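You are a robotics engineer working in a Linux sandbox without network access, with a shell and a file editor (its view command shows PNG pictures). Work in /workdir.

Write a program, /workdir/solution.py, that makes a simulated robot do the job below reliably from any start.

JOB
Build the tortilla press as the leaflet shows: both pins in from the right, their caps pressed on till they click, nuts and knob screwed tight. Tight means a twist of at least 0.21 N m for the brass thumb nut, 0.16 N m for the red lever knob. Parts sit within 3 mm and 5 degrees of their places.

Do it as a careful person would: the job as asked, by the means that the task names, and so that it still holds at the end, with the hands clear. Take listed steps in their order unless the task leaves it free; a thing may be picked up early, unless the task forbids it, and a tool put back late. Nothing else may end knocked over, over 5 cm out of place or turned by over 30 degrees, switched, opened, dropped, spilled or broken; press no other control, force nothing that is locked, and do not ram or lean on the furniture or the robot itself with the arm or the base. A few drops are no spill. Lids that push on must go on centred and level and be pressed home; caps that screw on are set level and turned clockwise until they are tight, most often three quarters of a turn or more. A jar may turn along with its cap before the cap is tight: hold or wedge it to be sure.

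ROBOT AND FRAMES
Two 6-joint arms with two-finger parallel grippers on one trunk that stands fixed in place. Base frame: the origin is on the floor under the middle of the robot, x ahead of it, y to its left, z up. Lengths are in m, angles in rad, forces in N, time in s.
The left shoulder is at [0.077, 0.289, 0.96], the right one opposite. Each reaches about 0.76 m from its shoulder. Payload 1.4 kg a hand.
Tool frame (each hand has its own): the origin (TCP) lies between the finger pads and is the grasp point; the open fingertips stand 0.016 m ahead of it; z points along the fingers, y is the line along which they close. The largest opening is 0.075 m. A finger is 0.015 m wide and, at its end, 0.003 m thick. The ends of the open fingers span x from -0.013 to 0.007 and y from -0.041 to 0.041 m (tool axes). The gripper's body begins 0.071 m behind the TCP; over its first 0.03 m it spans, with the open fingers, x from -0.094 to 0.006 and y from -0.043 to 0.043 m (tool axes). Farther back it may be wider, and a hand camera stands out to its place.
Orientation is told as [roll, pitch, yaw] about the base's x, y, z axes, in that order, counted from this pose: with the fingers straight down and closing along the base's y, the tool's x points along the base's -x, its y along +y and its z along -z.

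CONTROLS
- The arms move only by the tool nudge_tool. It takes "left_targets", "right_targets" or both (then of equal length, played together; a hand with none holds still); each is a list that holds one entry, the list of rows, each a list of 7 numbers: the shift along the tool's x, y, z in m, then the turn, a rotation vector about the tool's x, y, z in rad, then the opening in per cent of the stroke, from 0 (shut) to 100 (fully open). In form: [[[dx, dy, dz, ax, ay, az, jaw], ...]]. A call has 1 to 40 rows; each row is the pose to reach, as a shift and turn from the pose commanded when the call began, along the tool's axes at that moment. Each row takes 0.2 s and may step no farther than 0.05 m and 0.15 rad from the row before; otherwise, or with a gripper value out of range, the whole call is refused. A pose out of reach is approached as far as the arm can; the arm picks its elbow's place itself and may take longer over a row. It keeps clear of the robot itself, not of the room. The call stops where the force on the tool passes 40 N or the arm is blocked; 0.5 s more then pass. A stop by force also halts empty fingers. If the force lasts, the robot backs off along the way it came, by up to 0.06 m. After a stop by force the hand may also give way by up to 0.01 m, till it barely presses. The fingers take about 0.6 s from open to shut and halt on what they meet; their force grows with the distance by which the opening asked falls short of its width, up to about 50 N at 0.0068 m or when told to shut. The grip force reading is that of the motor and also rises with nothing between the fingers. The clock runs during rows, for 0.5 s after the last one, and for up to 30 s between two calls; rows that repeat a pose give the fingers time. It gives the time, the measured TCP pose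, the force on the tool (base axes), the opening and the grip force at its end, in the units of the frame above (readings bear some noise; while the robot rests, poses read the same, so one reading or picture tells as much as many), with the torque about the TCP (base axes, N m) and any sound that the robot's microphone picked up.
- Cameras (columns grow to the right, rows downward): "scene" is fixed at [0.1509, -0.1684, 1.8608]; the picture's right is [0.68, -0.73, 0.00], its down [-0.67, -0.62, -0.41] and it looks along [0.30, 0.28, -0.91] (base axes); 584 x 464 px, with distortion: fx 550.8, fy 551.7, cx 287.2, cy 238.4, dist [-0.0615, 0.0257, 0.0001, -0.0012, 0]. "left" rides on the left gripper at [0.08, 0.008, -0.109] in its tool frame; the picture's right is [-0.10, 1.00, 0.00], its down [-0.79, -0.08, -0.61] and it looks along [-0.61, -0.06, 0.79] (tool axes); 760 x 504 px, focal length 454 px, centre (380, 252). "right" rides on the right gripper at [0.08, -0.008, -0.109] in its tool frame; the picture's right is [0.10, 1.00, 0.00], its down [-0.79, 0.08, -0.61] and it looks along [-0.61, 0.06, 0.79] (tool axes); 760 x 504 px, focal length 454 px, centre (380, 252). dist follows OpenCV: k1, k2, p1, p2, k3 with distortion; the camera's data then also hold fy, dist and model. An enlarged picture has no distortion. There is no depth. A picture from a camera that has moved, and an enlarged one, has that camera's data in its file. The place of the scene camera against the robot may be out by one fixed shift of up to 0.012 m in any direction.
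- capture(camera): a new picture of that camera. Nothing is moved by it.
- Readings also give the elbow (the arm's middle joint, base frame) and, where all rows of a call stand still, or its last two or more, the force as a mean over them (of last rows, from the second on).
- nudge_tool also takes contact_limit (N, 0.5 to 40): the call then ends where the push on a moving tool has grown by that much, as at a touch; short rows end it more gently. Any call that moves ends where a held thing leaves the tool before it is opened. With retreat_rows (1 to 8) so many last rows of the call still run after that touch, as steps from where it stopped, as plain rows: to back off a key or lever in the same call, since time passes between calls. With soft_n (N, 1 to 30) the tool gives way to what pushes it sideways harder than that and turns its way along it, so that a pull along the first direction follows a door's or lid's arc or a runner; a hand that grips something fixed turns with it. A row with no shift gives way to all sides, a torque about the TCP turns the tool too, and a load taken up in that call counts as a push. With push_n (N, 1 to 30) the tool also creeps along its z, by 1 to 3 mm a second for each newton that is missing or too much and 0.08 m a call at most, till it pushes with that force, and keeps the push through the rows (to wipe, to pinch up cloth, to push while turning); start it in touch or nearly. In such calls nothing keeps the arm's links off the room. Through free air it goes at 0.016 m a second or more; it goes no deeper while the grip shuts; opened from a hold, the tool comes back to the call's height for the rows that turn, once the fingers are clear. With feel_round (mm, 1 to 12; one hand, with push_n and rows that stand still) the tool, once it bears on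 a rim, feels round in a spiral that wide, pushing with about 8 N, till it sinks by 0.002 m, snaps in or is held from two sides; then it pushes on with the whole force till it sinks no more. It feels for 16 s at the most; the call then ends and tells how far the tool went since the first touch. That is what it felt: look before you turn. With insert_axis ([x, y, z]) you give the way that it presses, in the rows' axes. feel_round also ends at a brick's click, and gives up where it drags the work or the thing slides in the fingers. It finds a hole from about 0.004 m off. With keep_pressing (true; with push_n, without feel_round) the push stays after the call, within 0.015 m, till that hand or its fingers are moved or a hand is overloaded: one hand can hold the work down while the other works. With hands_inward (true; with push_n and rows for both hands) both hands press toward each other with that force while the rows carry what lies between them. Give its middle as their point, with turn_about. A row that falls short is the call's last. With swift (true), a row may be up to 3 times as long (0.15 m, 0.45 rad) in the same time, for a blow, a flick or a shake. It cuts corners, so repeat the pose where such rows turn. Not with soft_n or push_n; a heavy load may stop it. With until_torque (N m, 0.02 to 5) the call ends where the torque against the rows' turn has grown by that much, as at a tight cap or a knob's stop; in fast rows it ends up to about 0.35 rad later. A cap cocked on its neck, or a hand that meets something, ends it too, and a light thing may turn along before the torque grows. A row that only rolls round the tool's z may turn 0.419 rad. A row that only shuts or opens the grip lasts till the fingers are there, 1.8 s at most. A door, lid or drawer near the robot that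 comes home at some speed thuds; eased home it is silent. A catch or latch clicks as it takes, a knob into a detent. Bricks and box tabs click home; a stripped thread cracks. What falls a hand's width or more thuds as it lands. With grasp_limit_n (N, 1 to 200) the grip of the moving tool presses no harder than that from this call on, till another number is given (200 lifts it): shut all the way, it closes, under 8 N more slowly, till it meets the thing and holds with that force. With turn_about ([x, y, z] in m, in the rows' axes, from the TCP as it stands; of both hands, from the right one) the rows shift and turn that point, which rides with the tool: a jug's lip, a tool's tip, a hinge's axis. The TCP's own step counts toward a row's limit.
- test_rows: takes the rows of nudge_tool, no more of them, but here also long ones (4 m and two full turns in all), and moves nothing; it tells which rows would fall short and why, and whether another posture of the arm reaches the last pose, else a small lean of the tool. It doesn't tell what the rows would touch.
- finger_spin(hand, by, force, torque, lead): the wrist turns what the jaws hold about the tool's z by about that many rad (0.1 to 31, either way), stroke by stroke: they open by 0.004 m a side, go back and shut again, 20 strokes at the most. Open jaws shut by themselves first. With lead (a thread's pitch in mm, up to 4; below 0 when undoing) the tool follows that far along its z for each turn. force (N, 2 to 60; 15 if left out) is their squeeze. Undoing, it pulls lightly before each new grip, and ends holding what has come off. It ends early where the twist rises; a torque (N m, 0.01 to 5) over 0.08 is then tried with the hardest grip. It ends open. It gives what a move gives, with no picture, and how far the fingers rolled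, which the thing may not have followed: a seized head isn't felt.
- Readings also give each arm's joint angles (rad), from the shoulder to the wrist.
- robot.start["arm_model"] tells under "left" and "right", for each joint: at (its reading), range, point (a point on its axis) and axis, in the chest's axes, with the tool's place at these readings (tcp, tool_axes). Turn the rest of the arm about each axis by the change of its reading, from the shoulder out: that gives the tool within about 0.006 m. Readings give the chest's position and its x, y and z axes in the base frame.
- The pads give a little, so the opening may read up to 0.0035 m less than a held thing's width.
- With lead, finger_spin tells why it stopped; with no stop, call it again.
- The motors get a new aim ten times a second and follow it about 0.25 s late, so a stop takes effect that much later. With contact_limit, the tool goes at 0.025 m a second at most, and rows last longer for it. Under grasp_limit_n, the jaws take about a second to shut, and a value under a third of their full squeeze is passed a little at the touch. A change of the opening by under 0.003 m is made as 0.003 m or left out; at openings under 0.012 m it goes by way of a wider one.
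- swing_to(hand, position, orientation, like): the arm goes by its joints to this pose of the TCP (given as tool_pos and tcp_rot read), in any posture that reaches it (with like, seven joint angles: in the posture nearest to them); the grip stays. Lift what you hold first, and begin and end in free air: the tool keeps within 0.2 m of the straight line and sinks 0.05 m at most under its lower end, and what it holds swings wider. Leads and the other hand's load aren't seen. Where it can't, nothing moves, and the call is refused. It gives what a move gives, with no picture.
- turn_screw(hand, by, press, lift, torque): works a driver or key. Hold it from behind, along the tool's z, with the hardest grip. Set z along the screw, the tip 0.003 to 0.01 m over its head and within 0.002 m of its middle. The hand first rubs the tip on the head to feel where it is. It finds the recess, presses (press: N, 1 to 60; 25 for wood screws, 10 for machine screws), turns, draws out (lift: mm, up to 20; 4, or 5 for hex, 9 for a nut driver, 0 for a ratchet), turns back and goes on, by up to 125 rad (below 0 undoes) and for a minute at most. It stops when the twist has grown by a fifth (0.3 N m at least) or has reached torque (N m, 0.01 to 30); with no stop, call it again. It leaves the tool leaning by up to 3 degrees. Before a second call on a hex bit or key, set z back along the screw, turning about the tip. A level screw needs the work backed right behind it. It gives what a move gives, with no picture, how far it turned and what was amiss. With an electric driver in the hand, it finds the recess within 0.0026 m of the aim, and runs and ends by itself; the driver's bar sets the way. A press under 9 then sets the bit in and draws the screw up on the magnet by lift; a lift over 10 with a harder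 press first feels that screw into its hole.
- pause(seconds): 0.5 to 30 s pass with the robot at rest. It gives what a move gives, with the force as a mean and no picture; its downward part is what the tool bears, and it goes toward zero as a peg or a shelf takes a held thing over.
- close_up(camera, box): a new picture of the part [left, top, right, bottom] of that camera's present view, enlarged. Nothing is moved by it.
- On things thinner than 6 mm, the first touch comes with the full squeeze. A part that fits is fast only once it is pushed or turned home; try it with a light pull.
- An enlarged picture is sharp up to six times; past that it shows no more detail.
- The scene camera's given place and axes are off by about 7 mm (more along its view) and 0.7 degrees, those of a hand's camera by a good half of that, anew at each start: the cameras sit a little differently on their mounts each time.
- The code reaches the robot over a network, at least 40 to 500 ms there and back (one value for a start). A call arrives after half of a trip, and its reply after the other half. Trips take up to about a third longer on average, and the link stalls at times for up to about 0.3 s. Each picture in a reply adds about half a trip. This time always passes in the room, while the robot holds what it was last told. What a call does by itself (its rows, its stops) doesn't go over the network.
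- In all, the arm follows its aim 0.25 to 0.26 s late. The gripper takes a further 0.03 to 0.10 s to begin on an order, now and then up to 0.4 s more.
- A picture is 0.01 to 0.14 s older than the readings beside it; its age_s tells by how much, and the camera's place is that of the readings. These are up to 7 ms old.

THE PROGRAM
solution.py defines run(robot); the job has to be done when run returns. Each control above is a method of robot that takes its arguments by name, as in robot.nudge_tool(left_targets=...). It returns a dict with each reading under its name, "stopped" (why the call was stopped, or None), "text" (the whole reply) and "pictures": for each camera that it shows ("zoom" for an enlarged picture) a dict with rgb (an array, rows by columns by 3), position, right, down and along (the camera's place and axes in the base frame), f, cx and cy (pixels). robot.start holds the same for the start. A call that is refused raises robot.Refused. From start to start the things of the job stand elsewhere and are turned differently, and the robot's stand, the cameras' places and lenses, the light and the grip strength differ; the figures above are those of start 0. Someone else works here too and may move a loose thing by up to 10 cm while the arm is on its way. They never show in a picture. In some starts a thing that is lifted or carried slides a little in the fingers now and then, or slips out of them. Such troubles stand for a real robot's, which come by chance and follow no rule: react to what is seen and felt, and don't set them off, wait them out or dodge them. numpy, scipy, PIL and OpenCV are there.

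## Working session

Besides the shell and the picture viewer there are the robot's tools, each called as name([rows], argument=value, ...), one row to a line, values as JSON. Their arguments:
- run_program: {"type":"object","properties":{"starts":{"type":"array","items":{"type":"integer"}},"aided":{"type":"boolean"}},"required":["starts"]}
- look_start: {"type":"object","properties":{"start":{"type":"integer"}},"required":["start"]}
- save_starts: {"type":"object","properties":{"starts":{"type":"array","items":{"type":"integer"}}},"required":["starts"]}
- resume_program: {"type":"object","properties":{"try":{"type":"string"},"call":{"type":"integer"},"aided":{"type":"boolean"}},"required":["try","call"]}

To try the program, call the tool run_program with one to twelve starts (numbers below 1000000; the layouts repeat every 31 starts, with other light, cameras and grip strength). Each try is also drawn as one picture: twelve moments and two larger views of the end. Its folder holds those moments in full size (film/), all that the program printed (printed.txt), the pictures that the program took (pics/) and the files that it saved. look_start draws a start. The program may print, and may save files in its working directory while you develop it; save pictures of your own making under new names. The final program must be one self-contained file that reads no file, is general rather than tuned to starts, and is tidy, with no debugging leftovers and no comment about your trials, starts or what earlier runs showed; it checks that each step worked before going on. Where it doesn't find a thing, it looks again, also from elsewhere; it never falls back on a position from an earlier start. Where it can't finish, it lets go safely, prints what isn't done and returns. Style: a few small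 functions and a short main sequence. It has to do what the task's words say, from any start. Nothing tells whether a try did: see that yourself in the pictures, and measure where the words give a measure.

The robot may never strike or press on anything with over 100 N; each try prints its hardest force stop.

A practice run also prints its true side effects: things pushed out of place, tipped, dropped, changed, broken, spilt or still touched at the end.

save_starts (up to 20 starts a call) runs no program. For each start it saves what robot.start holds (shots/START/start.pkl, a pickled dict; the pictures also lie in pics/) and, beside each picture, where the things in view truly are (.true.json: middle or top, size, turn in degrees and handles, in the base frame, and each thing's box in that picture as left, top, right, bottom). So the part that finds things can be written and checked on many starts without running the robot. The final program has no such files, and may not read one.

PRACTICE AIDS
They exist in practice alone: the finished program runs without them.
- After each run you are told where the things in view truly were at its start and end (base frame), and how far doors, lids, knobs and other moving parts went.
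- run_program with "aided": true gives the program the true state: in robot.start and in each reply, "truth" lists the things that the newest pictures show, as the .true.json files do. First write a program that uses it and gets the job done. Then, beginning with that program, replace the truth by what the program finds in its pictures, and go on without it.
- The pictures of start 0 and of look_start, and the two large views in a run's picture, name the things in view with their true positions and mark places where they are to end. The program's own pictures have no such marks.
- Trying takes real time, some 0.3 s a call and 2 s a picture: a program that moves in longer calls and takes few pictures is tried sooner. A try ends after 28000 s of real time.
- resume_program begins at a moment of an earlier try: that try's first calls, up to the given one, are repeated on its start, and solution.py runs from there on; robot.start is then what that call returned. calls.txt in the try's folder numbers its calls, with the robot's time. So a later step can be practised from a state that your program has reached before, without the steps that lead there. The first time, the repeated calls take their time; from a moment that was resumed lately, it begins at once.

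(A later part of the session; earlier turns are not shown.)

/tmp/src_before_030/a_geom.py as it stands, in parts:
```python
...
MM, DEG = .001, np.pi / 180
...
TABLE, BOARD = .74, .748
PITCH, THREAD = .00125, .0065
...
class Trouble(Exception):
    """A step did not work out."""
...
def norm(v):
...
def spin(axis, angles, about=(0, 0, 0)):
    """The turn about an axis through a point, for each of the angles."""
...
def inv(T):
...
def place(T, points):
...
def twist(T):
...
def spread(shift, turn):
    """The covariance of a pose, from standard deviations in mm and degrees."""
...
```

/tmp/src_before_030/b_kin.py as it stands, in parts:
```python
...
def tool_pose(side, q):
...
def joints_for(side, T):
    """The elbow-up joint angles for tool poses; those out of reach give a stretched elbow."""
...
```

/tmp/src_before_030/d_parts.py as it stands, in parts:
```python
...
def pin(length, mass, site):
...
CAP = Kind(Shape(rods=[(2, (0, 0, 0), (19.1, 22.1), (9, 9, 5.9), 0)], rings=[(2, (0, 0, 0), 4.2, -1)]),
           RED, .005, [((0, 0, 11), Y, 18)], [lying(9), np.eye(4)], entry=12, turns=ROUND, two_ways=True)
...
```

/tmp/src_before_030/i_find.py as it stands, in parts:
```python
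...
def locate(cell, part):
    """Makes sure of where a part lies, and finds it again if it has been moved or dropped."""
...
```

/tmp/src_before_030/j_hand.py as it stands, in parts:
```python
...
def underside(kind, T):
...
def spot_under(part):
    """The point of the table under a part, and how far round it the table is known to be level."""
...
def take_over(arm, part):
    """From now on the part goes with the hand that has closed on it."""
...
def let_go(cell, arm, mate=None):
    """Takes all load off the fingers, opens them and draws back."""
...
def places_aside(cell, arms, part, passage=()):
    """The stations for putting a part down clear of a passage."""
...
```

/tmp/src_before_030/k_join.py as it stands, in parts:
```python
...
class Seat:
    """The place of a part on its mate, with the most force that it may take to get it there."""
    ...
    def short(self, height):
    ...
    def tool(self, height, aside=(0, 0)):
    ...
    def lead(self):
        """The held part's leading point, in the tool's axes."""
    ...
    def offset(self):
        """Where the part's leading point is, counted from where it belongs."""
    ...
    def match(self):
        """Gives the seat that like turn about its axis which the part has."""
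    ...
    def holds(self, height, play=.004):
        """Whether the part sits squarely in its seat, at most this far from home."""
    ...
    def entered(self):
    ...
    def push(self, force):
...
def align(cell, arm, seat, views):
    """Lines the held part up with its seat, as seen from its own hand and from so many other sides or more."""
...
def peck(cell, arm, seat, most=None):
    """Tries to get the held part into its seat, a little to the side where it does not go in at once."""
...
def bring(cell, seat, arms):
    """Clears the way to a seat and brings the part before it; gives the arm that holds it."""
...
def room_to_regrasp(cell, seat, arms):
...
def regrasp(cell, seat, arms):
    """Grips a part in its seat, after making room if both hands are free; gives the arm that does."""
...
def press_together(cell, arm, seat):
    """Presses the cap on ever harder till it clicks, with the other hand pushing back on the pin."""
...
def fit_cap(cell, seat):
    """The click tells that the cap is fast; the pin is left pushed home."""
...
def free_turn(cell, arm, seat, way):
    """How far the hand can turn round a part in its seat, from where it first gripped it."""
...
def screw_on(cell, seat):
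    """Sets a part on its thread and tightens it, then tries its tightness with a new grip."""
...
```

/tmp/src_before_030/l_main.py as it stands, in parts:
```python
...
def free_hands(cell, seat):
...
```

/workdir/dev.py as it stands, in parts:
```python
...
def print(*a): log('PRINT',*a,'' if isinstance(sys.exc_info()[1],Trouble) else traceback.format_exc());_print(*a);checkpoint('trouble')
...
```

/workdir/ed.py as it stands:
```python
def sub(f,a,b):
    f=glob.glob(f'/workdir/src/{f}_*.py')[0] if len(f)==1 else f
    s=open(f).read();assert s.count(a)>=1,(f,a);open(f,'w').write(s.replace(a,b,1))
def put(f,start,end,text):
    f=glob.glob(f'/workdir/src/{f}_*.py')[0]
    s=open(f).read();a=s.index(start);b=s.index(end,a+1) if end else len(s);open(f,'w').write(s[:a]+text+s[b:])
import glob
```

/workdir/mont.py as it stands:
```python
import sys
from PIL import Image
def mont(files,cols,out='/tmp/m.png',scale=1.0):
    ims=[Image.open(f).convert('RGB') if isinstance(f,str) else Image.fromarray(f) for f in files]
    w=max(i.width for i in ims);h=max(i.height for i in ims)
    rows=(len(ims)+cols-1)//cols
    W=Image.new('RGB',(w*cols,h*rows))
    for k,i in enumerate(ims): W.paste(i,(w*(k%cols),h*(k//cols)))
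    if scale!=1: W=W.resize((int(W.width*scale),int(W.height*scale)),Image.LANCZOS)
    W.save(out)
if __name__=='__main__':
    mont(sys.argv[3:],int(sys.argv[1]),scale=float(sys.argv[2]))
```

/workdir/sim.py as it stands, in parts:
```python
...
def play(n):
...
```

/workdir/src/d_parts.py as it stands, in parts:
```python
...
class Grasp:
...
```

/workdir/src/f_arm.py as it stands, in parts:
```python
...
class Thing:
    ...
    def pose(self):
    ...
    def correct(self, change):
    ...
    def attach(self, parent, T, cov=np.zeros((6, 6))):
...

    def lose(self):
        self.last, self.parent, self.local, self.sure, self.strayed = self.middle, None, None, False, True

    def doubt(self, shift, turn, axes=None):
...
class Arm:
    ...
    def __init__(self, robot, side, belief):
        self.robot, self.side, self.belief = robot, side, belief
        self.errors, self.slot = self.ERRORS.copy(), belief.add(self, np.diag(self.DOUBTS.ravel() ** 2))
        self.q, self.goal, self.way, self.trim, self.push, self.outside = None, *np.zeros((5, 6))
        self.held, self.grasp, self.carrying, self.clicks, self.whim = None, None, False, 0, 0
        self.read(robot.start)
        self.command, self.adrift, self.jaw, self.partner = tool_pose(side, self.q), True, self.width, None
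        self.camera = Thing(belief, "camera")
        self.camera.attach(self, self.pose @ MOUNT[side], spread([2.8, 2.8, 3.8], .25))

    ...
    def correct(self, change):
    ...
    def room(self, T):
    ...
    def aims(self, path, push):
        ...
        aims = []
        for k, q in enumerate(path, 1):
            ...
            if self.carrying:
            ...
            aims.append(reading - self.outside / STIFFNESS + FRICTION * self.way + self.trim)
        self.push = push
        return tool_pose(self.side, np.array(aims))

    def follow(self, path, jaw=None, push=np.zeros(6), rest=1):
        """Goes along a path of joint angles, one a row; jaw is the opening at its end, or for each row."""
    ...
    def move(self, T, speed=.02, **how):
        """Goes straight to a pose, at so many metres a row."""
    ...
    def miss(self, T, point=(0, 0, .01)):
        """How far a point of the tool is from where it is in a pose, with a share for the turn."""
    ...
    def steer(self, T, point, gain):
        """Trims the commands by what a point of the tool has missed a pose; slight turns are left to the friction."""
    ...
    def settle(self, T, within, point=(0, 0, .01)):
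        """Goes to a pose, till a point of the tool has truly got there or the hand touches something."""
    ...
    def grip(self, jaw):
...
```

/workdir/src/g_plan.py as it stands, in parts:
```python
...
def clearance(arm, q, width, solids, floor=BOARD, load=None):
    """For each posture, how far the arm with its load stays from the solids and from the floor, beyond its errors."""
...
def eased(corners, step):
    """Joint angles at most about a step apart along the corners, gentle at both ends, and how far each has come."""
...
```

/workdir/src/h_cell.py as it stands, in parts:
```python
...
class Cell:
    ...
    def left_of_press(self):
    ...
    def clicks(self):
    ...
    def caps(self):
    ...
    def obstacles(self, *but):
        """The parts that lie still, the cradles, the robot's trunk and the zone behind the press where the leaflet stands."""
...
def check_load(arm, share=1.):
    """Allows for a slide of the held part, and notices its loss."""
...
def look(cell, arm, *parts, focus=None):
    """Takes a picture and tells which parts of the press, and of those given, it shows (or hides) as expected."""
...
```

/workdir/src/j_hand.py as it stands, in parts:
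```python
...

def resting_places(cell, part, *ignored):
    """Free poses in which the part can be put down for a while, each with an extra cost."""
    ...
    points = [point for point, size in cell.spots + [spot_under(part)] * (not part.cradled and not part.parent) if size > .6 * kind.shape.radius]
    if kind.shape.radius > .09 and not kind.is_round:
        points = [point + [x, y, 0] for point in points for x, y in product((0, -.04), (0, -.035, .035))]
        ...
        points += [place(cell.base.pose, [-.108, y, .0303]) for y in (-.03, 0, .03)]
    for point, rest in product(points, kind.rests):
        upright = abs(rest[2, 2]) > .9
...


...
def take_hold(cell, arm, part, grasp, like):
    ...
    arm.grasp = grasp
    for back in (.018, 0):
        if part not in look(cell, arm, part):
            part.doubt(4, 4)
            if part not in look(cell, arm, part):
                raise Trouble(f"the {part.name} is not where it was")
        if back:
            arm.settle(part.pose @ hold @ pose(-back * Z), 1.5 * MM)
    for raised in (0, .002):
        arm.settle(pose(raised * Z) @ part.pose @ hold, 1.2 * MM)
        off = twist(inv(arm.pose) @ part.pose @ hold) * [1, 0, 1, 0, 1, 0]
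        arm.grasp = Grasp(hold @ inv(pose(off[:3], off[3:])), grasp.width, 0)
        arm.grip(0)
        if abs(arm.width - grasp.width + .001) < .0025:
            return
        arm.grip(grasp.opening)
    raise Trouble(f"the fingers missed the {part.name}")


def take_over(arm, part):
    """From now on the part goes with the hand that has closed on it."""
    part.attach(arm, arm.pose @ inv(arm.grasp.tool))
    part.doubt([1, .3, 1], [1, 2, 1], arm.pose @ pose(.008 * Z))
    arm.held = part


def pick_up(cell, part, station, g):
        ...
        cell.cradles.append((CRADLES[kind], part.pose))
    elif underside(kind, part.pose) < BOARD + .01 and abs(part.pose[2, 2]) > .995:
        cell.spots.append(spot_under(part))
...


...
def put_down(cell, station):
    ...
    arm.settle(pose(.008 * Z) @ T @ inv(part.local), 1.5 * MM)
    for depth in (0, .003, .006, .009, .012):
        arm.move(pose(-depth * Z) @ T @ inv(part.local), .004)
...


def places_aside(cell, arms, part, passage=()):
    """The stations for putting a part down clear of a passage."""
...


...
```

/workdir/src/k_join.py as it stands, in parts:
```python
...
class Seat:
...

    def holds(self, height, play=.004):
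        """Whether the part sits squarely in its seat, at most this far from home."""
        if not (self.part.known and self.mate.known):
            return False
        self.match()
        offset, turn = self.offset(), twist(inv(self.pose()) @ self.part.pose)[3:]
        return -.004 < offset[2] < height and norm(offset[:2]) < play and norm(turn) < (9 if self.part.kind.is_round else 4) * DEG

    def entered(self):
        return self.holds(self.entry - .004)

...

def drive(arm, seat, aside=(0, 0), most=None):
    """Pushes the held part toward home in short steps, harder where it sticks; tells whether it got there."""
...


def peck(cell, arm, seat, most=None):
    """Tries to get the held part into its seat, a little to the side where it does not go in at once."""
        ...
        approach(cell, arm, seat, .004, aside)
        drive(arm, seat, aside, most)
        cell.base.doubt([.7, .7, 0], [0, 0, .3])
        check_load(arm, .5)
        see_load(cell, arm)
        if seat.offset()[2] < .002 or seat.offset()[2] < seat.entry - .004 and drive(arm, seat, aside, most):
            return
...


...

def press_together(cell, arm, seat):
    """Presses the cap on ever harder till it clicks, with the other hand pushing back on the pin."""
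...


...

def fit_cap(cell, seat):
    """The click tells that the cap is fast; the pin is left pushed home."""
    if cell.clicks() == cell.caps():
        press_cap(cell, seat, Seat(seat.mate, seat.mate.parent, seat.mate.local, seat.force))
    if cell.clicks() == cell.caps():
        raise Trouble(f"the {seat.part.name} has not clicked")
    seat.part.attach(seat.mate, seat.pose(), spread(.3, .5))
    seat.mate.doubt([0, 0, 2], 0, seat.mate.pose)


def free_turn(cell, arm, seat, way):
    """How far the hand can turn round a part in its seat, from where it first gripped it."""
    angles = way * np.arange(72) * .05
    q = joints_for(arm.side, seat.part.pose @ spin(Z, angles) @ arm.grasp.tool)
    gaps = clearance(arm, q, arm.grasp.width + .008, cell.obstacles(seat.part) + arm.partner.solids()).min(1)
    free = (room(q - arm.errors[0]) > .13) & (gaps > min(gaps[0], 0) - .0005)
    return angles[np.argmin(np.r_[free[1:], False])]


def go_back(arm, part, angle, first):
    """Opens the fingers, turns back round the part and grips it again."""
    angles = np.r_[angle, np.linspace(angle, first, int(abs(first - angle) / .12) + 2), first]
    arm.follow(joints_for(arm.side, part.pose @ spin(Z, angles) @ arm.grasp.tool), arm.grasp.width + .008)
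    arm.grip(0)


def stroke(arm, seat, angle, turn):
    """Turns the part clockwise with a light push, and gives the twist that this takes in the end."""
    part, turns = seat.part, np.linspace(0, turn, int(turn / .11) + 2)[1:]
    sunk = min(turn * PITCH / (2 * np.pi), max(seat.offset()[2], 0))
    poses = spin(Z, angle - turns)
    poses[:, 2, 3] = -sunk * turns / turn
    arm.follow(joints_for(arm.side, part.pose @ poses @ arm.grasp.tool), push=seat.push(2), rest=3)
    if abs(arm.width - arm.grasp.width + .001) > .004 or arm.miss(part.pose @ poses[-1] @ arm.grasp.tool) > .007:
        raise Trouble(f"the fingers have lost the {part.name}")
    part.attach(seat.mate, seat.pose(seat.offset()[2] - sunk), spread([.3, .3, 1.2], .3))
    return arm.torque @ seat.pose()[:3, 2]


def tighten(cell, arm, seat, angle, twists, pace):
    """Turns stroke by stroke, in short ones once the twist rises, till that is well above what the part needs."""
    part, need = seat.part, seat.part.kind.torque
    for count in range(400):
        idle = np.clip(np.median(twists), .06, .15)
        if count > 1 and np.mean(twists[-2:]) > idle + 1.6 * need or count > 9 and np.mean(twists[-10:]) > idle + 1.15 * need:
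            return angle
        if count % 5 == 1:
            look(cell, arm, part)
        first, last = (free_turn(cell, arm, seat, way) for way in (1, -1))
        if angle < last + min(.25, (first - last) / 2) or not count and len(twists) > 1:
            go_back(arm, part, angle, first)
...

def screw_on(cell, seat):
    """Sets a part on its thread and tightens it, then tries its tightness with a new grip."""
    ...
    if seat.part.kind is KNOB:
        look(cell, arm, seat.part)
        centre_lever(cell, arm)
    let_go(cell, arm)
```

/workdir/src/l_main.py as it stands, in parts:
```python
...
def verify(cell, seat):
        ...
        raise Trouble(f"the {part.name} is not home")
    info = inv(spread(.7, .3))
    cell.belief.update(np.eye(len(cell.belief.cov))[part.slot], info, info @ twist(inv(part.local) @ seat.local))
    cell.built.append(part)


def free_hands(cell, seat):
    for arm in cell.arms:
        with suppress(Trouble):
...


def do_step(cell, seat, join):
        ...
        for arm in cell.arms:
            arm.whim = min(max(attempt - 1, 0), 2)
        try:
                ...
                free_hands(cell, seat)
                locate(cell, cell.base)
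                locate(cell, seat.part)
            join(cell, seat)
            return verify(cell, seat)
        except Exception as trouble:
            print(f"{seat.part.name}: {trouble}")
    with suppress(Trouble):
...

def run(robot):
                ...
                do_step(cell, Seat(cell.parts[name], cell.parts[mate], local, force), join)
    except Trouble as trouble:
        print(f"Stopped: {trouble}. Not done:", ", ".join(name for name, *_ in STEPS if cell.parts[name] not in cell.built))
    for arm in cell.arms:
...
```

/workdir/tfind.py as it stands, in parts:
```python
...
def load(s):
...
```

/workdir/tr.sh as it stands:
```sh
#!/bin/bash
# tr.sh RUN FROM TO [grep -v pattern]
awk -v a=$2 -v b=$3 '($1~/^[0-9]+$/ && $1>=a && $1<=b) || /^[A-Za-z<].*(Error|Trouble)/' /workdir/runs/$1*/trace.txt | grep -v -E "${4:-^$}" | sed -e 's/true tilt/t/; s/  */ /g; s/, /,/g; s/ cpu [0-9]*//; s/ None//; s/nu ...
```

```bash
cd /workdir && cat > e2.py <<'EOF'
from ed import *
# ---- f
sub('f',"self.q, self.goal, self.way, self.trim, self.push, self.outside = None, *np.zeros((5, 6))",
        "self.q, self.target, self.goal, self.way, self.trim, self.push, self.outside = None, *np.zeros((6, 6))")
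sub('f',"        self.push = push\n        return tool_pose","        self.push, self.target = push, path[-1]\n        return tool_pose")
# ---- k
put('k',"    def holds(self","    def entered(",'''    def holds(self, height, play=.004):
        """Whether the part sits squarely in its seat, at most this far from home."""
        if not (self.part.known and self.mate.known):
            return False
        self.match()
        T, kind, above = inv(self.pose()) @ self.part.pose, self.part.kind, self.offset()[2]
        aside = place(T, np.maximum(kind.lead, [-1, -1, -above])) - kind.lead
        return -.004 < above < height and norm(aside[:2]) < play and norm(twist(T)[3:]) < (9 if kind.is_round else 4) * DEG

''')
put('k',"def drive(","def peck(",'''def shove(arm, seat, height, force, aside=(0, 0)):
    """Pushes the held part toward a height over its seat. A hand that grips the mate pushes back and feels it slide."""
    brace, before = arm.partner, arm.partner.pose
    if brace.grasp:
        brace.follow([brace.target], push=-seat.push(force))
    arm.follow([joints_for(arm.side, seat.tool(height, aside))], push=seat.push(force))
    if brace.grasp:
        seat.mate.correct(np.r_[Z * ((brace.pose - before)[:3, 3] @ seat.mate.pose[:3, 2]), 0, 0, 0])
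        seat.mate.doubt([0, 0, .3], 0, seat.mate.pose)


def ease_off(arm, seat, force):
    """Takes the push off both hands by turns, so that it never bears on the press."""
    for force in np.arange(force - 4, -4, -4).clip(0):
        for hand, way in ((arm, 1), (arm.partner, -1)):
            hand.follow([hand.joints], push=seat.push(way * force))


def drive(arm, seat, aside=(0, 0)):
    """Pushes the held part toward home in short steps, harder where it sticks; tells whether it got there."""
    force, free, braced = 0, arm.torque, arm.partner.grasp
    while (height := seat.offset()[2]) > .0008:
        entering = height > seat.entry - .004
        if height > seat.entry - .03 and not force:
            arm.steer(seat.tool(height, aside), seat.lead(), .8)
        step = min(height + .001, .003 if entering else .006)
        shove(arm, seat, height - step, force, aside)
        check_load(arm, .1)
        if entering and norm(arm.torque - free) > .3:
            break
        if height - seat.offset()[2] > .3 * step:
            force = max(force - 1, 0)
        elif force < (7 if braced else 2 if entering else seat.force):
            force += 1 + force // 3
        else:
            break
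    if braced:
        ease_off(arm, seat, force + 1)
    return seat.offset()[2] < .0025


''')
sub('k',"def peck(cell, arm, seat, most=None):","def peck(cell, arm, seat):")
sub('k',"        drive(arm, seat, aside, most)\n","        drive(arm, seat, aside)\n")
sub('k',"and drive(arm, seat, aside, most):","and drive(arm, seat, aside):")
put('k',"def press_together(","def fit_cap(",'''def snap(cell, arm, seat):
    """Presses the cap on ever harder till it clicks; if it does not, takes it off the pin and starts again."""
    for _ in range(3):
        if not seat.entered():
            peck(cell, arm, seat.short(.005))
        force = 0
        while force < seat.force + 6 and cell.clicks() == cell.caps():
            force += 3
            shove(arm, seat, seat.offset()[2] - MM, force)
        ease_off(arm, seat, force)
        if cell.clicks() > cell.caps():
            return
        arm.move(seat.tool(seat.entry + .007), .008)
        check_load(arm)
    raise Trouble(f"the {seat.part.name} does not click")


def press_cap(cell, seat, pin):
    """One hand brings the cap while the other holds the pin by its head and, in the end, pushes that home."""
    arm = cell.left_of_press()
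    if seat.entered():
        take_over(regrasp(cell, seat, [arm]), seat.part)
    else:
        room_to_regrasp(cell, pin, [arm.partner])
        align(cell, bring(cell, seat, [arm]), seat, 2)
    brace = regrasp(cell, pin, [arm.partner])
    snap(cell, arm, seat)
    let_go(cell, arm, seat.mate)
    for force in (2, 4):
        brace.follow([brace.joints], push=pin.push(force))
    pin.part.local = pin.local
    let_go(cell, brace)


''')
put('k',"def fit_cap(","def free_turn(",'''def fit_cap(cell, seat):
    """The click tells that the cap is fast."""
    if cell.clicks() == cell.caps():
        press_cap(cell, seat, Seat(seat.mate, seat.mate.parent, seat.mate.local, seat.force))
    seat.part.attach(seat.mate, seat.pose(), spread(.3, .5))
    seat.mate.doubt([0, 0, 2], 0, seat.mate.pose)


''')
put('k',"def free_turn(","def screw_on(",'''def free_turn(cell, arm, seat, way):
    """How far the hand can turn round a part in its seat, from where it first gripped it."""
    angles = way * np.arange(72) * .05
    q = joints_for(arm.side, seat.part.pose @ spin(Z, angles) @ arm.grasp.tool)
    gaps = clearance(arm, q, arm.grasp.width + .008, cell.obstacles(seat.part) + arm.partner.solids()).min(1)
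    free = (room(q - arm.errors[0]) > .13) & (gaps > min(gaps[0], 0) - .0015)
    return angles[np.argmin(np.r_[free[1:], False])]


def circling(arm, part, first, last, step, sunk=0.):
    """The joint angles that take the hand round a part from one angle to another."""
    poses = spin(Z, np.linspace(first, last, 20))
    poses[:, 2, 3] = np.linspace(0, -sunk, 20)
    return eased(joints_for(arm.side, part.pose @ poses @ arm.grasp.tool), step)[0]


def go_back(cell, arm, part, angle, first):
    """Opens the fingers, turns back round the part and grips it again."""
    look(cell, arm, part)
    arm.follow(circling(arm, part, angle, first, .04), arm.grasp.width + .008)
    arm.grip(0)


def stroke(arm, seat, angle, turn):
    """Turns the part clockwise with a light push, and gives the twist that this takes in the end."""
    part, height = seat.part, max(seat.offset()[2], 0)
    sunk = min(turn * PITCH / (2 * np.pi), height)
    arm.follow(circling(arm, part, angle, angle - turn, .025, sunk)[1:], push=seat.push(2), rest=3)
    if abs(arm.width - arm.grasp.width + .001) > .004 or norm(arm.force) > 10 or arm.miss(tool_pose(arm.side, arm.target)) > .012:
        raise Trouble(f"the fingers have lost the {part.name}")
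    part.attach(seat.mate, seat.pose(height - sunk), spread([.3, .3, 1.2], .3))
    seat.mate.doubt([.3, .3, 0], [0, 0, .3])
    return (arm.torque + np.cross((arm.pose - part.pose)[:3, 3], arm.force)) @ seat.pose()[:3, 2]


def tighten(cell, arm, seat, angle, twists, pace):
    """Turns stroke by stroke, in short ones once the twist rises, till that is well above what the part needs."""
    part, need = seat.part, seat.part.kind.torque
    for count in range(400):
        rise = twists - np.clip(np.median(twists[:12]), .06, .1)
        if count and rise[-1] > need + .11 or count > 9 and rise[-10:].mean() > need + .03:
            return angle
        first, last = (free_turn(cell, arm, seat, way) for way in (1, -1))
        if first - last < .1:
            raise Trouble(f"there is no room to turn the {part.name}")
        if angle < last + min(.25, (first - last) / 2) or not count and len(twists) > 1:
            go_back(cell, arm, part, angle, first)
            angle = first
        slack = max(seat.offset()[2] - .0025, 0) * 2 * np.pi / PITCH
        turn = max(min(slack + (.06 if rise[-2:].max() > .07 else pace), angle - last), .03)
        twists.append(stroke(arm, seat, angle, turn))
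        angle -= turn
    raise Trouble(f"the {part.name} does not get tight")


def centre_lever(cell, arm, knob):
    """Swings the lever by its knob to the middle of its play."""
    for _ in range(2):
        look(cell, arm, knob)
        aside = (inv(cell.base.pose) @ arm.pose @ inv(arm.grasp.tool))[1, 3]
        arm.move(pose(-aside * cell.base.pose[:3, 1]) @ arm.pose)
        knob.parent.doubt(0, [0, 0, 1.5], knob.parent.pose)


''')
sub('k',"        look(cell, arm, seat.part)\n        centre_lever(cell, arm)\n","        centre_lever(cell, arm, seat.part)\n")
# ---- j
put('j',"def resting_places(","    if kind.shape.radius > .09",'''def on_table(part):
    return not part.cradled and underside(part.kind, part.pose) < BOARD + .01


def resting_places(cell, part, *ignored):
    """Free poses in which the part can be put down for a while, each with an extra cost."""
    kind, plate, solids = part.kind, cell.parts["plate"], cell.obstacles(part, *ignored)
    points = [point for point, size in cell.spots + [spot_under(part)] * on_table(part) if size > .6 * kind.shape.radius]
''')
sub('j',"for point, rest in product(points, kind.rests):","for point, rest in product(points, part.rests):")
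put('j',"    for back in (.018, 0):","def take_over(",'''    for back in (.018, 0):
        if part not in look(cell, arm, part):
            raise Trouble(f"the {part.name} is not where it was")
        if back:
            arm.settle(part.pose @ hold @ pose(-back * Z), 1.5 * MM)
    for raised in range(part.cradled and part.kind is CAP, 4):
        arm.settle(pose(raised * .0015 * Z) @ part.pose @ hold, 1.2 * MM)
        off = twist(inv(arm.pose) @ part.pose @ hold) * [1, 0, 1, 0, 1, 0]
        arm.grasp = Grasp(hold @ inv(pose(off[:3], off[3:])), grasp.width, 0)
        arm.grip(0)
        excess = arm.width - grasp.width + .001
        if abs(excess) < .0025:
            return
        arm.grip(grasp.opening)
        if excess < 0:
            break
    part.sure = False
    if excess < .003 - grasp.width and not part.parent:
        part.lose(mistaken=True)
    raise Trouble(f"the fingers missed the {part.name}")


''')
sub('j',"    elif underside(kind, part.pose) < BOARD + .01 and abs(part.pose[2, 2]) > .995:","    elif on_table(part) and abs(part.pose[2, 2]) > .995:")
put('j',"    for depth in (0, .003, .006","def places_aside(",'''    for depth in np.arange(9) * .003:
        arm.move(pose(-depth * Z) @ T @ inv(part.local), .004)
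        if underside(part.kind, part.pose) - underside(part.kind, T) + depth > .0018:
            let_go(cell, arm)
            return part.doubt(2, 3)
    arm.move(pose(.05 * Z) @ arm.pose)
    raise Trouble(f"the {part.name} finds nothing to rest on")


''')
sub('f','''    def lose(self):
        self.last, self.parent, self.local, self.sure, self.strayed = self.middle, None, None, False, True
''','''    def lose(self, mistaken=False):
        self.not_at = [*self.not_at, self.middle] if mistaken else []
        self.last, self.parent, self.local, self.sure, self.strayed = self.middle, None, None, False, True
''')
# ---- l
sub('l',"    info = inv(spread(.7, .3))\n","    info = inv(spread(.7, min(.3, .4 * MM / part.kind.entry / DEG)))\n")
sub('l',"def free_hands(cell, seat):\n    for arm in cell.arms:","def free_hands(cell, seat):\n    for arm in sorted(cell.arms, key=lambda arm: bool(arm.held)):")
sub('l',"arm.whim = min(max(attempt - 1, 0), 2)","arm.whim = .7 * min(attempt, 2)")
sub('l',"                locate(cell, cell.base)\n","                cell.base.doubt(*PUSH)\n                locate(cell, cell.base)\n")
sub('l',"    except Trouble as trouble:\n        print(f\"Stopped","    except Exception as trouble:\n        print(f\"Stopped")
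EOF
python e2.py && echo ok; grep -n "PRINT" runs/029_start{39,44,46}/trace.txt | cut -c1-170
```

```text
ok
runs/029_start39/trace.txt:127:  56  176.4  PRINT plate: the left arm was stopped 
runs/029_start39/trace.txt:425: 197  499.5  PRINT long pin: the long pin is not home 
runs/029_start39/trace.txt:965: 430 1061.4  PRINT fork: the left arm was stopped 
runs/029_start39/trace.txt:1064: 471 1200.9  PRINT fork: the fork was not found 
runs/029_start39/trace.txt:1162: 511 1345.1  PRINT fork: the fork was not found 
runs/029_start39/trace.txt:1255: 549 1472.9  PRINT fork: the fork was not found 
runs/029_start39/trace.txt:1347: 587 1591.7  PRINT fork: the fork was not found 
runs/029_start39/trace.txt:1440: 625 1719.2  PRINT fork: the fork was not found 
runs/029_start39/trace.txt:1537: 664 1861.3  PRINT fork: the fork was not found 
runs/029_start39/trace.txt:1635: 705 2002.8  PRINT fork: the fork was not found 
runs/029_start39/trace.txt:1730: 743 2138.6  PRINT fork: the fork was not found 
runs/029_start39/trace.txt:1734: 743 2138.6 PRINT Stopped: the fork could not be fitted. Not done: fork, first nut, second nut, lever, short pin, second cap, knob 
runs/029_start39/trace.txt:1740: 744 2148.8 PRINT calls 744 time 2148.8 cpu 277 NoneType: None
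runs/029_start44/trace.txt:783: 356  800.5  PRINT block: the left arm was stopped 
runs/029_start44/trace.txt:1051: 461 1089.8  PRINT fork: the fork was not found 
runs/029_start44/trace.txt:1149: 504 1243.4  PRINT fork: the fork was not found 
runs/029_start44/trace.txt:1247: 548 1400.7  PRINT fork: the fork was not found 
runs/029_start44/trace.txt:1345: 591 1555.1  PRINT fork: the fork was not found 
runs/029_start44/trace.txt:1444: 633 1700.1  PRINT fork: the fork was not found 
runs/029_start44/trace.txt:1542: 675 1841.7  PRINT fork: the fork was not found 
runs/029_start44/trace.txt:1640: 717 1987.1  PRINT fork: the fork was not found 
runs/029_start44/trace.txt:1739: 760 2140.9  PRINT fork: the fork was not found 
runs/029_start44/trace.txt:1837: 803 2289.0  PRINT fork: the fork was not found 
runs/029_start44/trace.txt:1841: 803 2289.0 PRINT Stopped: the fork could not be fitted. Not done: fork, first nut, second nut, lever, short pin, second cap, knob 
runs/029_start44/trace.txt:1847: 804 2295.5 PRINT calls 804 time 2295.5 cpu 341 NoneType: None
runs/029_start46/trace.txt:665: 323  654.5  PRINT first cap: the first cap has not clicked 
runs/029_start46/trace.txt:3159:1273 2790.7  PRINT second cap: no grasp brings the second cap to its place 
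runs/029_start46/trace.txt:3219:1286 2870.8  PRINT second cap: no grasp brings the second cap to its place 
runs/029_start46/trace.txt:3278:1298 2943.7  PRINT second cap: no grasp brings the second cap to its place 
runs/029_start46/trace.txt:3337:1310 3017.4  PRINT second cap: no grasp brings the second cap to its place 
runs/029_start46/trace.txt:3396:1322 3093.9  PRINT second cap: no grasp brings the second cap to its place 
runs/029_start46/trace.txt:3455:1334 3171.8  PRINT second cap: no grasp brings the second cap to its place 
runs/029_start46/trace.txt:3514:1346 3248.0  PRINT second cap: no grasp brings the second cap to its place 
runs/029_start46/trace.txt:3571:1358 3325.3  PRINT second cap: no grasp brings the second cap to its place 
runs/029_start46/trace.txt:3630:1370 3401.1  PRINT second cap: no grasp brings the second cap to its place 
runs/029_start46/trace.txt:3635:1370 3401.1 PRINT Stopped: the second cap could not be fitted. Not done: second cap, knob 
runs/029_start46/trace.txt:3641:1371 3438.3 PRINT calls 1371 time 3438.3 cpu 801 NoneType: None
```

```bash
cd /workdir && W=200 ./tr.sh 029_start44 345 440 'see |settled' | head -90; ls runs/029_start44 | grep -v '^p[0-9]' | head -50; ls runs/029_start44/pics | wc -l
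```

```text
 345 783.6 > recheck left block
 345 783.6 < recheck False
 345 783.6 < inspect True
 345 783.6 > make_room block [,,]
 345 783.6 > plan_fetch block [station(left),station(right)]
 345 783.6 < plan_fetch [[[station(left),station(left)],]]
 345 783.6 < make_room [[[station(left),station(left)],]]
 345 783.6 > pick_up block station(left)
 345 783.6 > take_hold left block
 345 783.6 > park right
 346 789.1 . l 18 w69.7 g0.1 F[-0.01,-0.03,0.42] T[-0.02,0.03,0.01] 
 347 789.1 NOT l base n150 sh0.53 m0.31 [1.7 0.2 1.2] [-0.1 -0.2 0.1] err[-4.6 2.0 -0.4] t 0 yaw -93.0
 347 789.1 NOT l plate n20 sh0.57 m0.31 [-5.0 -2.5 -1.4] [-0.2 0.6 -0.1] err[-4.6 2.2 -0.8] t 0 yaw -92.0
 348 790.9 . l 3 w69.7 g0.0 F[-0.7,0.9,1.0] T[-0.01,-0.01,0.01] 
 349 790.9 NOT l base n72 sh0.50 m0.30 [ 0.8 0.9 -0.2] [0.1 0.0 0.2] err[-4.6 2.1 -0.4] t 0 yaw -93.0
 350 792.5 . l 2 w69.7 g0.1 F[0.0,-0.1,0.8] T[0.03,0.06,0.01] 
 351 793.6 . l 2 w69.7 g0.0 F[-0.8,-0.5,1.1] T[0.0,0.04,0.03] 
 352 795.1 . l 4 w53.6 g52.2 F[0.0,-0.03,2.58] T[-0.08,0.02,-0.04] 
 353 796.6 . l 4 w53.6 g52.5 F[0.5,0.8,-0.6] T[0.03,0.01,0.01] 
 354 798.1 . l 4 w53.6 g52.1 F[-0.4,-0.2,-0.9] T[0.03,-0.03,0.0] 
 354 798.1 < fetch station(left)
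 354 798.1 > carry station(left)
 355 798.1 NOT l base n85 sh0.46 m0.13 [ 0.7 2.8 -1.8] [0.4 0.1 0.3] err[-4.6 2.1 -0.4] t 0 yaw -93.0
 356 800.5 . l 40 w0.0 g35.2 F[0.4,-0.4,-0.4] T[0.01,0.03,0.0] STOP stopped in row 6 (left hand): the held thing left the tool; the commanded pose is now the measured one stopped in row 6 (left hand):
 356 800.5 < carry TROUBLE the left arm was stopped
 356 800.5 < place_part TROUBLE the left arm was stopped
 356 800.5 PRINT block: the left arm was stopped 
 356 800.5 == checkpoint trouble
 356 800.5 > free_hands seat of block
 356 800.5 > locate base
 356 800.5 > inspect base
 356 800.5 > park right
 357 802.0 . swing l w0.0 g35.2 F[0.4,0.6,-0.7] T[0.03,0.0,0.03] 
 358 806.1 . l 17 w0.0 g35.9 F[0.23,0.14,-0.84] T[-0.03,-0.01,0.03] 
 359 806.1 > park right
 360 813.1 . l 26 w0.0 g35.3 F[-0.36,0.48,-0.02] T[-0.01,0.03,0.01] 
 361 813.1 < inspect True
 361 813.1 > locate block
 361 813.1 > hunt block
 361 813.1 > park right
 362 819.8 . l 26 w0.0 g35.5 F[0.4,-0.09,-0.03] T[-0.02,0.01,0.02] 
 363 819.8 NOT l base n105 sh0.62 m0.32 [ 0.8 1.0 -0.1] [ 0.0 -0.1 0.2] err[-4.5 2.2 -0.4] t 0 yaw -93.0
 363 819.8 > search [] [block]
 363 819.8 < search True
 363 819.8 > inspect block
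 363 819.8 > park right
 364 824.7 . l 13 w0.0 g35.2 F[-0.95,-0.14,0.45] T[0.0,0.04,0.01] 
 365 824.7 NOT l base n130 sh0.60 m0.33 [1.9 0.9 0.2] [-0.0 -0.0 0.6] err[-4.5 2.2 -0.4] t 0 yaw -93.0
 365 824.7 > recheck left block
 365 824.7 < recheck False
 365 824.7 > park right
 366 830.9 . l 20 w0.0 g35.3 F[-1.33,-1.18,-0.22] T[0.04,-0.01,0.0] 
 367 830.9 > recheck left block
 367 830.9 < recheck False
 367 830.9 < inspect True
 367 830.9 < locate
 367 830.9 > place_part seat of block
 367 830.9 > fetch block
 367 830.9 > locate block
 367 830.9 > inspect block
 367 830.9 > park right
 368 836.4 . l 18 w0.0 g35.6 F[1.1,-0.52,-0.33] T[-0.05,-0.02,-0.03] 
 369 836.4 > recheck left block
 369 836.4 < recheck False
 369 836.4 > park right
 370 842.4 . l 18 w0.0 g35.8 F[-0.09,-0.58,0.03] T[0.06,0.0,-0.01] 
 371 842.4 > recheck left block
 371 842.4 < recheck False
 371 842.4 < inspect True
 371 842.4 > make_room block [,,]
 371 842.4 > plan_fetch block [station(left),station(right)]
 371 842.4 < plan_fetch [[[station(left),station(left)],]]
 371 842.4 < make_room [[[station(left),station(left)],]]
 371 842.4 > pick_up block station(left)
 371 842.4 > take_hold left block
 371 842.4 > park right
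 372 847.9 . l 18 w70.3 g0.1 F[0.26,0.16,0.53] T[0.03,0.03,-0.01] 
 373 847.9 NOT l plate n216 sh0.55 m0.29 [-0.2 -0.5 0.1] [-0.1 0.4 0.3] err[-4.6 2.8 -0.8] t 0 yaw -92.0
 373 847.9 NOT l first cap n26 sh0.45 m0.17 [ 0.2 0.2 -0.1] [-0.0 0.0 0.0] err[-4.4 2.4 -0.8] t 90 yaw 178.0
 374 849.7 . l 3 w70.3 g0.1 F[0.1,0.8,0.2] T[-0.02,0.02,-0.02] 
 375 849.7 NOT l plate n69 sh0.57 m0.21 [-0.5 -0.2 -0.3] [-0.1 0.0 0.1] err[-4.5 2.8 -0.8] t 0 yaw -92.0
 376 851.3 . l 2 w70.3 g0.1 F[-0.4,0.0,1.2] T[0.01,-0.01,-0.01] 
 377 852.8 . l 4 w53.6 g51.8 F[0.04,-0.34,3.25] T[0.01,-0.11,-0.04] 
 378 854.1 . l 3 w53.6 g52.2 F[0.2,-0.7,-1.3] T[0.04,-0.03,-0.01] 
 379 855.6 . l 4 w53.6 g52.6 F[0.1,0.0,-0.7] T[0.02,-0.02,0.01] 
 379 855.6 < fetch station(left)
 379 855.6 > carry station(left)
 380 855.6 NOT l plate n57 sh0.44 m0.13 [-0.2 0.0 -0.7] [-0.1 0.0 -0.0] err[-4.5 2.9 -0.8] t 0 yaw -92.0
 381 862.1 . l 26 w53.6 g52.0 F[-2.8,0.93,-0.39] T[0.03,-0.05,0.03] 
 381 862.1 < carry
calls.pkl
calls.txt
cp_186.pkl
cp_21.pkl
cp_341.pkl
cp_356.pkl
cp_412.pkl
cp_461.pkl
cp_504.pkl
cp_548.pkl
cp_591.pkl
cp_633.pkl
cp_65.pkl
cp_675.pkl
cp_717.pkl
cp_760.pkl
cp_803.pkl
cp_804.pkl
film
film.png
looks.pkl
pics
printed.txt
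solution.py
trace.txt
522
```

```bash
cd /workdir && W=200 ./tr.sh 029_start44 412 445 'settled|park' | head -70; grep -n "fork" runs/029_start44/printed.txt | head; ls runs/029_start44/pics | sed -n '250,290p' | tr '\n' ' '
```

```text
 412 923.6 see l base n125 sh0.71 m0.59 [1.5 1.3 1.6] [ 0.4 -0.0 -0.6] err[-4.2 2.9 -0.4] t 0 yaw -93.0
 412 923.6 see l block n173 sh0.77 m0.72 [-0.1 -0.3 -0.7] [ 0.1 0.1 -0.1] err[-3.3 3.3 -0.6] t 0 yaw -92.0
 412 923.6 < inspect True
 412 923.6 < verify offset [ 0.1 -0.2 0.5] turn [ 0.0 -0.1 -0.1]
 412 923.6 < do_step offset [ 0.1 -0.2 0.5] turn [ 0.0 -0.1 -0.1]
 412 923.6 == checkpoint do_step
 412 923.6 > do_step seat of fork
 412 923.6 > place_part seat of fork
 412 923.6 > fetch fork
 412 923.6 > locate fork
 412 923.6 > inspect fork
 413 930.9 . l 28 w70.6 g0.0 F[0.79,-1.11,0.48] T[-0.01,0.02,0.01] 
 414 930.9 see l base n519 sh0.70 m0.53 [-0.1 -1.5 0.1] [-0.2 -0.0 0.0] err[-4.4 2.8 -0.4] t 0 yaw -93.0
 414 930.9 > recheck left fork
 414 930.9 < recheck False
 414 930.9 NOT l fork n465 sh0.49 m0.27 [-1.5 1.2 -5.0] [ 1.2 -1.2 -0.8] err[10.3 2.0 16.8] t 23 yaw -121.0
 415 939.0 . l 30 w70.6 g0.1 F[-0.43,-0.41,0.01] T[0.03,-0.02,0.04] 
 416 939.0 see l base n244 sh0.62 m0.45 [ 1.3 0.6 -0.2] [-0.0 -0.1 0.2] err[-4.3 2.9 -0.5] t 0 yaw -93.0
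 416 939.0 > recheck left fork
 416 939.0 < recheck False
 416 939.0 NOT l fork n517 sh0.35 m0.20 [-6.9 3.4 -3.4] [ 8.1 6.4 -1.3] err[10.3 2.0 16.8] t 23 yaw -121.0
 417 947.4 . l 31 w70.6 g0.0 F[-0.18,1.34,-0.15] T[0.01,0.0,0.06] 
 418 947.4 see l base n518 sh0.72 m0.54 [ 0.3 -1.3 -0.5] [-0.2 -0.1 -0.0] err[-4.4 2.8 -0.5] t 0 yaw -93.0
 418 947.4 > recheck left fork
 418 947.4 < recheck False
 418 947.4 NOT l fork n483 sh0.39 m0.22 [-1.8 -1.2 0.2] [-0.2 -0.7 -0.7] err[10.3 2.0 16.8] t 23 yaw -121.0
 419 955.9 . l 31 w70.6 g0.1 F[-0.82,-0.81,-0.23] T[0.01,0.01,0.01] 
 420 955.9 see l base n450 sh0.61 m0.36 [-0.1 1.1 -0.2] [-0.0 0.2 0.4] err[-4.4 2.9 -0.5] t 0 yaw -93.0
 420 955.9 > recheck left fork
 420 955.9 < recheck False
 420 955.9 NOT l fork n529 sh0.37 m0.17 [-6.4 -0.6 1.2] [ 0.6 6.5 -1.8] err[10.3 2.0 16.8] t 23 yaw -121.0
 421 965.7 . l 38 w70.6 g0.0 F[0.05,-0.43,0.04] T[0.03,-0.03,0.0] 
 422 965.7 see l base n89 sh0.78 m0.68 [-1.7 -1.0 -1.4] [-0.1 0.3 -0.1] err[-4.6 2.8 -0.5] t 0 yaw -93.0
 422 965.7 > recheck left fork
 422 965.7 < recheck False
 422 965.7 NOT l fork n340 sh0.49 m0.25 [-1.2 -1.1 -2.7] [3.7 7.6 3.8] err[10.3 2.0 16.8] t 23 yaw -121.0
 422 965.7 < inspect False
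 422 965.7 > hunt fork
 423 970.0 . l 12 w70.6 g0.0 F[0.15,-1.07,0.54] T[0.04,0.03,0.01] 
 424 970.0 see l base n494 sh0.68 m0.49 [ 1.0 -0.9 0.5] [-0.1 -0.1 -0.1] err[-4.6 2.8 -0.5] t 0 yaw -93.0
 424 970.0 > search [] [fork]
 424 970.0 < search False
 425 973.8 . l 7 w70.6 g0.1 F[0.22,-0.81,0.52] T[0.0,0.01,-0.04] 
 426 973.8 see l base n473 sh0.68 m0.53 [0.5 1.0 0.1] [ 0.1 -0.0 0.1] err[-4.6 2.8 -0.5] t 0 yaw -93.0
 426 973.8 > search [] [fork]
 426 973.8 < search False
 427 977.6 . l 8 w70.6 g0.2 F[0.27,-0.28,-0.55] T[0.01,0.01,-0.01] 
 428 977.6 see l base n494 sh0.69 m0.51 [ 0.2 -0.6 -0.1] [-0.1 -0.0 0.0] err[-4.6 2.8 -0.5] t 0 yaw -93.0
 428 977.6 > search [] [fork]
 428 977.6 < search False
 429 981.8 . l 10 w70.6 g0.1 F[0.12,-0.32,-0.33] T[0.0,0.0,0.01] 
 430 981.8 see l base n401 sh0.71 m0.53 [-0.3 -1.3 -0.1] [-0.0 0.0 -0.2] err[-4.6 2.7 -0.5] t 0 yaw -93.0
 430 981.8 > search [] [fork]
 430 981.8 < search False
 431 987.3 . l 16 w70.6 g0.1 F[-1.01,1.03,-0.84] T[0.01,-0.02,-0.02] 
 432 987.3 see l base n441 sh0.65 m0.50 [-0.4 2.1 -0.9] [0.2 0.1 0.1] err[-4.6 2.8 -0.5] t 0 yaw -93.0
 432 987.3 > search [] [fork]
 432 987.3 < search False
 433 997.5 . l 40 w70.6 g0.1 F[-1.16,0.04,-0.91] T[-0.01,0.01,-0.04] 
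 434 997.5 see l base n153 sh0.71 m0.56 [-0.5 0.4 -0.2] [0.0 0.1 0.1] err[-4.6 2.8 -0.5] t 0 yaw -93.0
 434 997.5 > search [] [fork]
 434 997.5 < search False
 435 1007.7 . l 40 w70.6 g0.0 F[-1.4,1.6,-0.5] T[-0.01,0.01,0.0] 
 436 1008.8 . l 2 w70.6 g0.1 F[-0.18,0.67,-0.65] T[-0.02,-0.01,0.01] 
 437 1008.8 see l base n276 sh0.65 m0.51 [ 0.5 -0.1 0.1] [ 0.0 -0.1 -0.0] err[-4.6 2.8 -0.5] t 0 yaw -93.0
 437 1008.8 > search [] [fork]
 437 1008.8 < search False
 438 1018.8 . l 40 w70.6 g0.1 F[1.2,0.7,0.0] T[-0.01,-0.04,-0.01] 
 439 1020.1 . l 3 w70.6 g0.1 F[-0.46,-0.38,-1.03] T[0.0,-0.01,0.01] 
 440 1026.0 . r 24 w34.9 g0.0 F[0.22,0.05,0.45] T[-0.02,0.03,0.0] 
2:fork: the fork was not found
3:fork: the fork was not found
4:fork: the fork was not found
5:fork: the fork was not found
6:fork: the fork was not found
7:fork: the fork was not found
8:fork: the fork was not found
9:fork: the fork was not found
10:fork: the fork was not found
11:Stopped: the fork could not be fitted. Not done: fork, first nut, second nut, lever, short pin, second cap, knob
526_left.png 529_right.json 529_right.png 531_right.json 531_right.png 534_left.json 534_left.png 536_left.json 536_left.png 539_right.json 539_right.png 543_right.json 543_right.png 546_left.json 546_left.png 548_left.json 548_left.png 551_right.json 551_right.png 553_right.json 553_right.png 556_left.json 556_left.png 560_left.json 560_left.png 562_left.json 562_left.png 564_left.json 564_left.png 566_left.json 566_left.png 568_left.json 568_left.png 570_left.json 570_left.png 572_left.json 572_left.png 575_right.json 575_right.png 577_right.json 577_right.png 
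```

```bash
cd /workdir && grep -E " fork n" runs/029_start44/trace.txt | head -3 | cut -c1-200; python - <<'EOF'
import pickle,numpy as np
L=pickle.load(open('runs/029_start44/looks.pkl','rb'))
last=None
for l in L:
    for t in l['truth']:
        if t['name']=='lever fork':
            k=(tuple(np.round(t['centre'],3)),t['tilt'],t['yaw'])
            if k!=last: print(l['n'],k,t.get('size'));last=k
EOF
python show.py 029_start44 414 418r 424r 431r
```

```text
  72  223.0         see r fork n467 sh0.79 m0.70 [-1.0 -1.5 -5.1] [ 0.6  0.5 -0.4] err[-3.9  1.4 -0.6] true tilt 0 yaw -87.0
  74  229.3         see r fork n517 sh0.79 m0.71 [ 0.4 -1.4  3.4] [-0.3 -0.0  0.1] err[-3.9  1.3  1.4] true tilt 0 yaw -87.0
  76  236.9         see r fork n163 sh0.79 m0.71 [ 1.9 -0.4 -2.0] [-0.1  0.1 -0.2] err[-3.0  1.2 -0.0] true tilt 0 yaw -87.0
8 ((np.float64(0.604), np.float64(-0.121), np.float64(0.795)), 0, -87.0) [0.17, 0.04, 0.093]
85 ((np.float64(0.605), np.float64(-0.121), np.float64(0.827)), 0, -87.0) [0.17, 0.04, 0.093]
87 ((np.float64(0.456), np.float64(0.147), np.float64(0.878)), 2, -92.0) [0.17, 0.04, 0.093]
95 ((np.float64(0.455), np.float64(0.149), np.float64(0.857)), 0, -92.0) [0.17, 0.04, 0.093]
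184 ((np.float64(0.455), np.float64(0.15), np.float64(0.857)), 0, -91.0) [0.17, 0.04, 0.093]
210 ((np.float64(0.453), np.float64(0.15), np.float64(0.89)), 0, -92.0) [0.17, 0.04, 0.093]
212 ((np.float64(0.414), np.float64(0.186), np.float64(0.885)), 0, -123.0) [0.17, 0.04, 0.093]
224 ((np.float64(0.401), np.float64(0.186), np.float64(0.828)), 23, -121.0) [0.17, 0.04, 0.093]
339 ((np.float64(0.4), np.float64(0.186), np.float64(0.828)), 23, -121.0) [0.17, 0.04, 0.093]
510 ((np.float64(0.34), np.float64(0.212), np.float64(0.775)), 102, -150.0) [0.17, 0.04, 0.093]Traceback (most recent call last):
  File "/workdir/show.py", line 7, in <module>
    n,_,name=a.partition(':');raw=n.endswith('r');n=int(n.rstrip('r'));L=[l for l in looks if l['n']==n];l=L[-1]
                                                                                                           ~^^^^
IndexError: list index out of range
```

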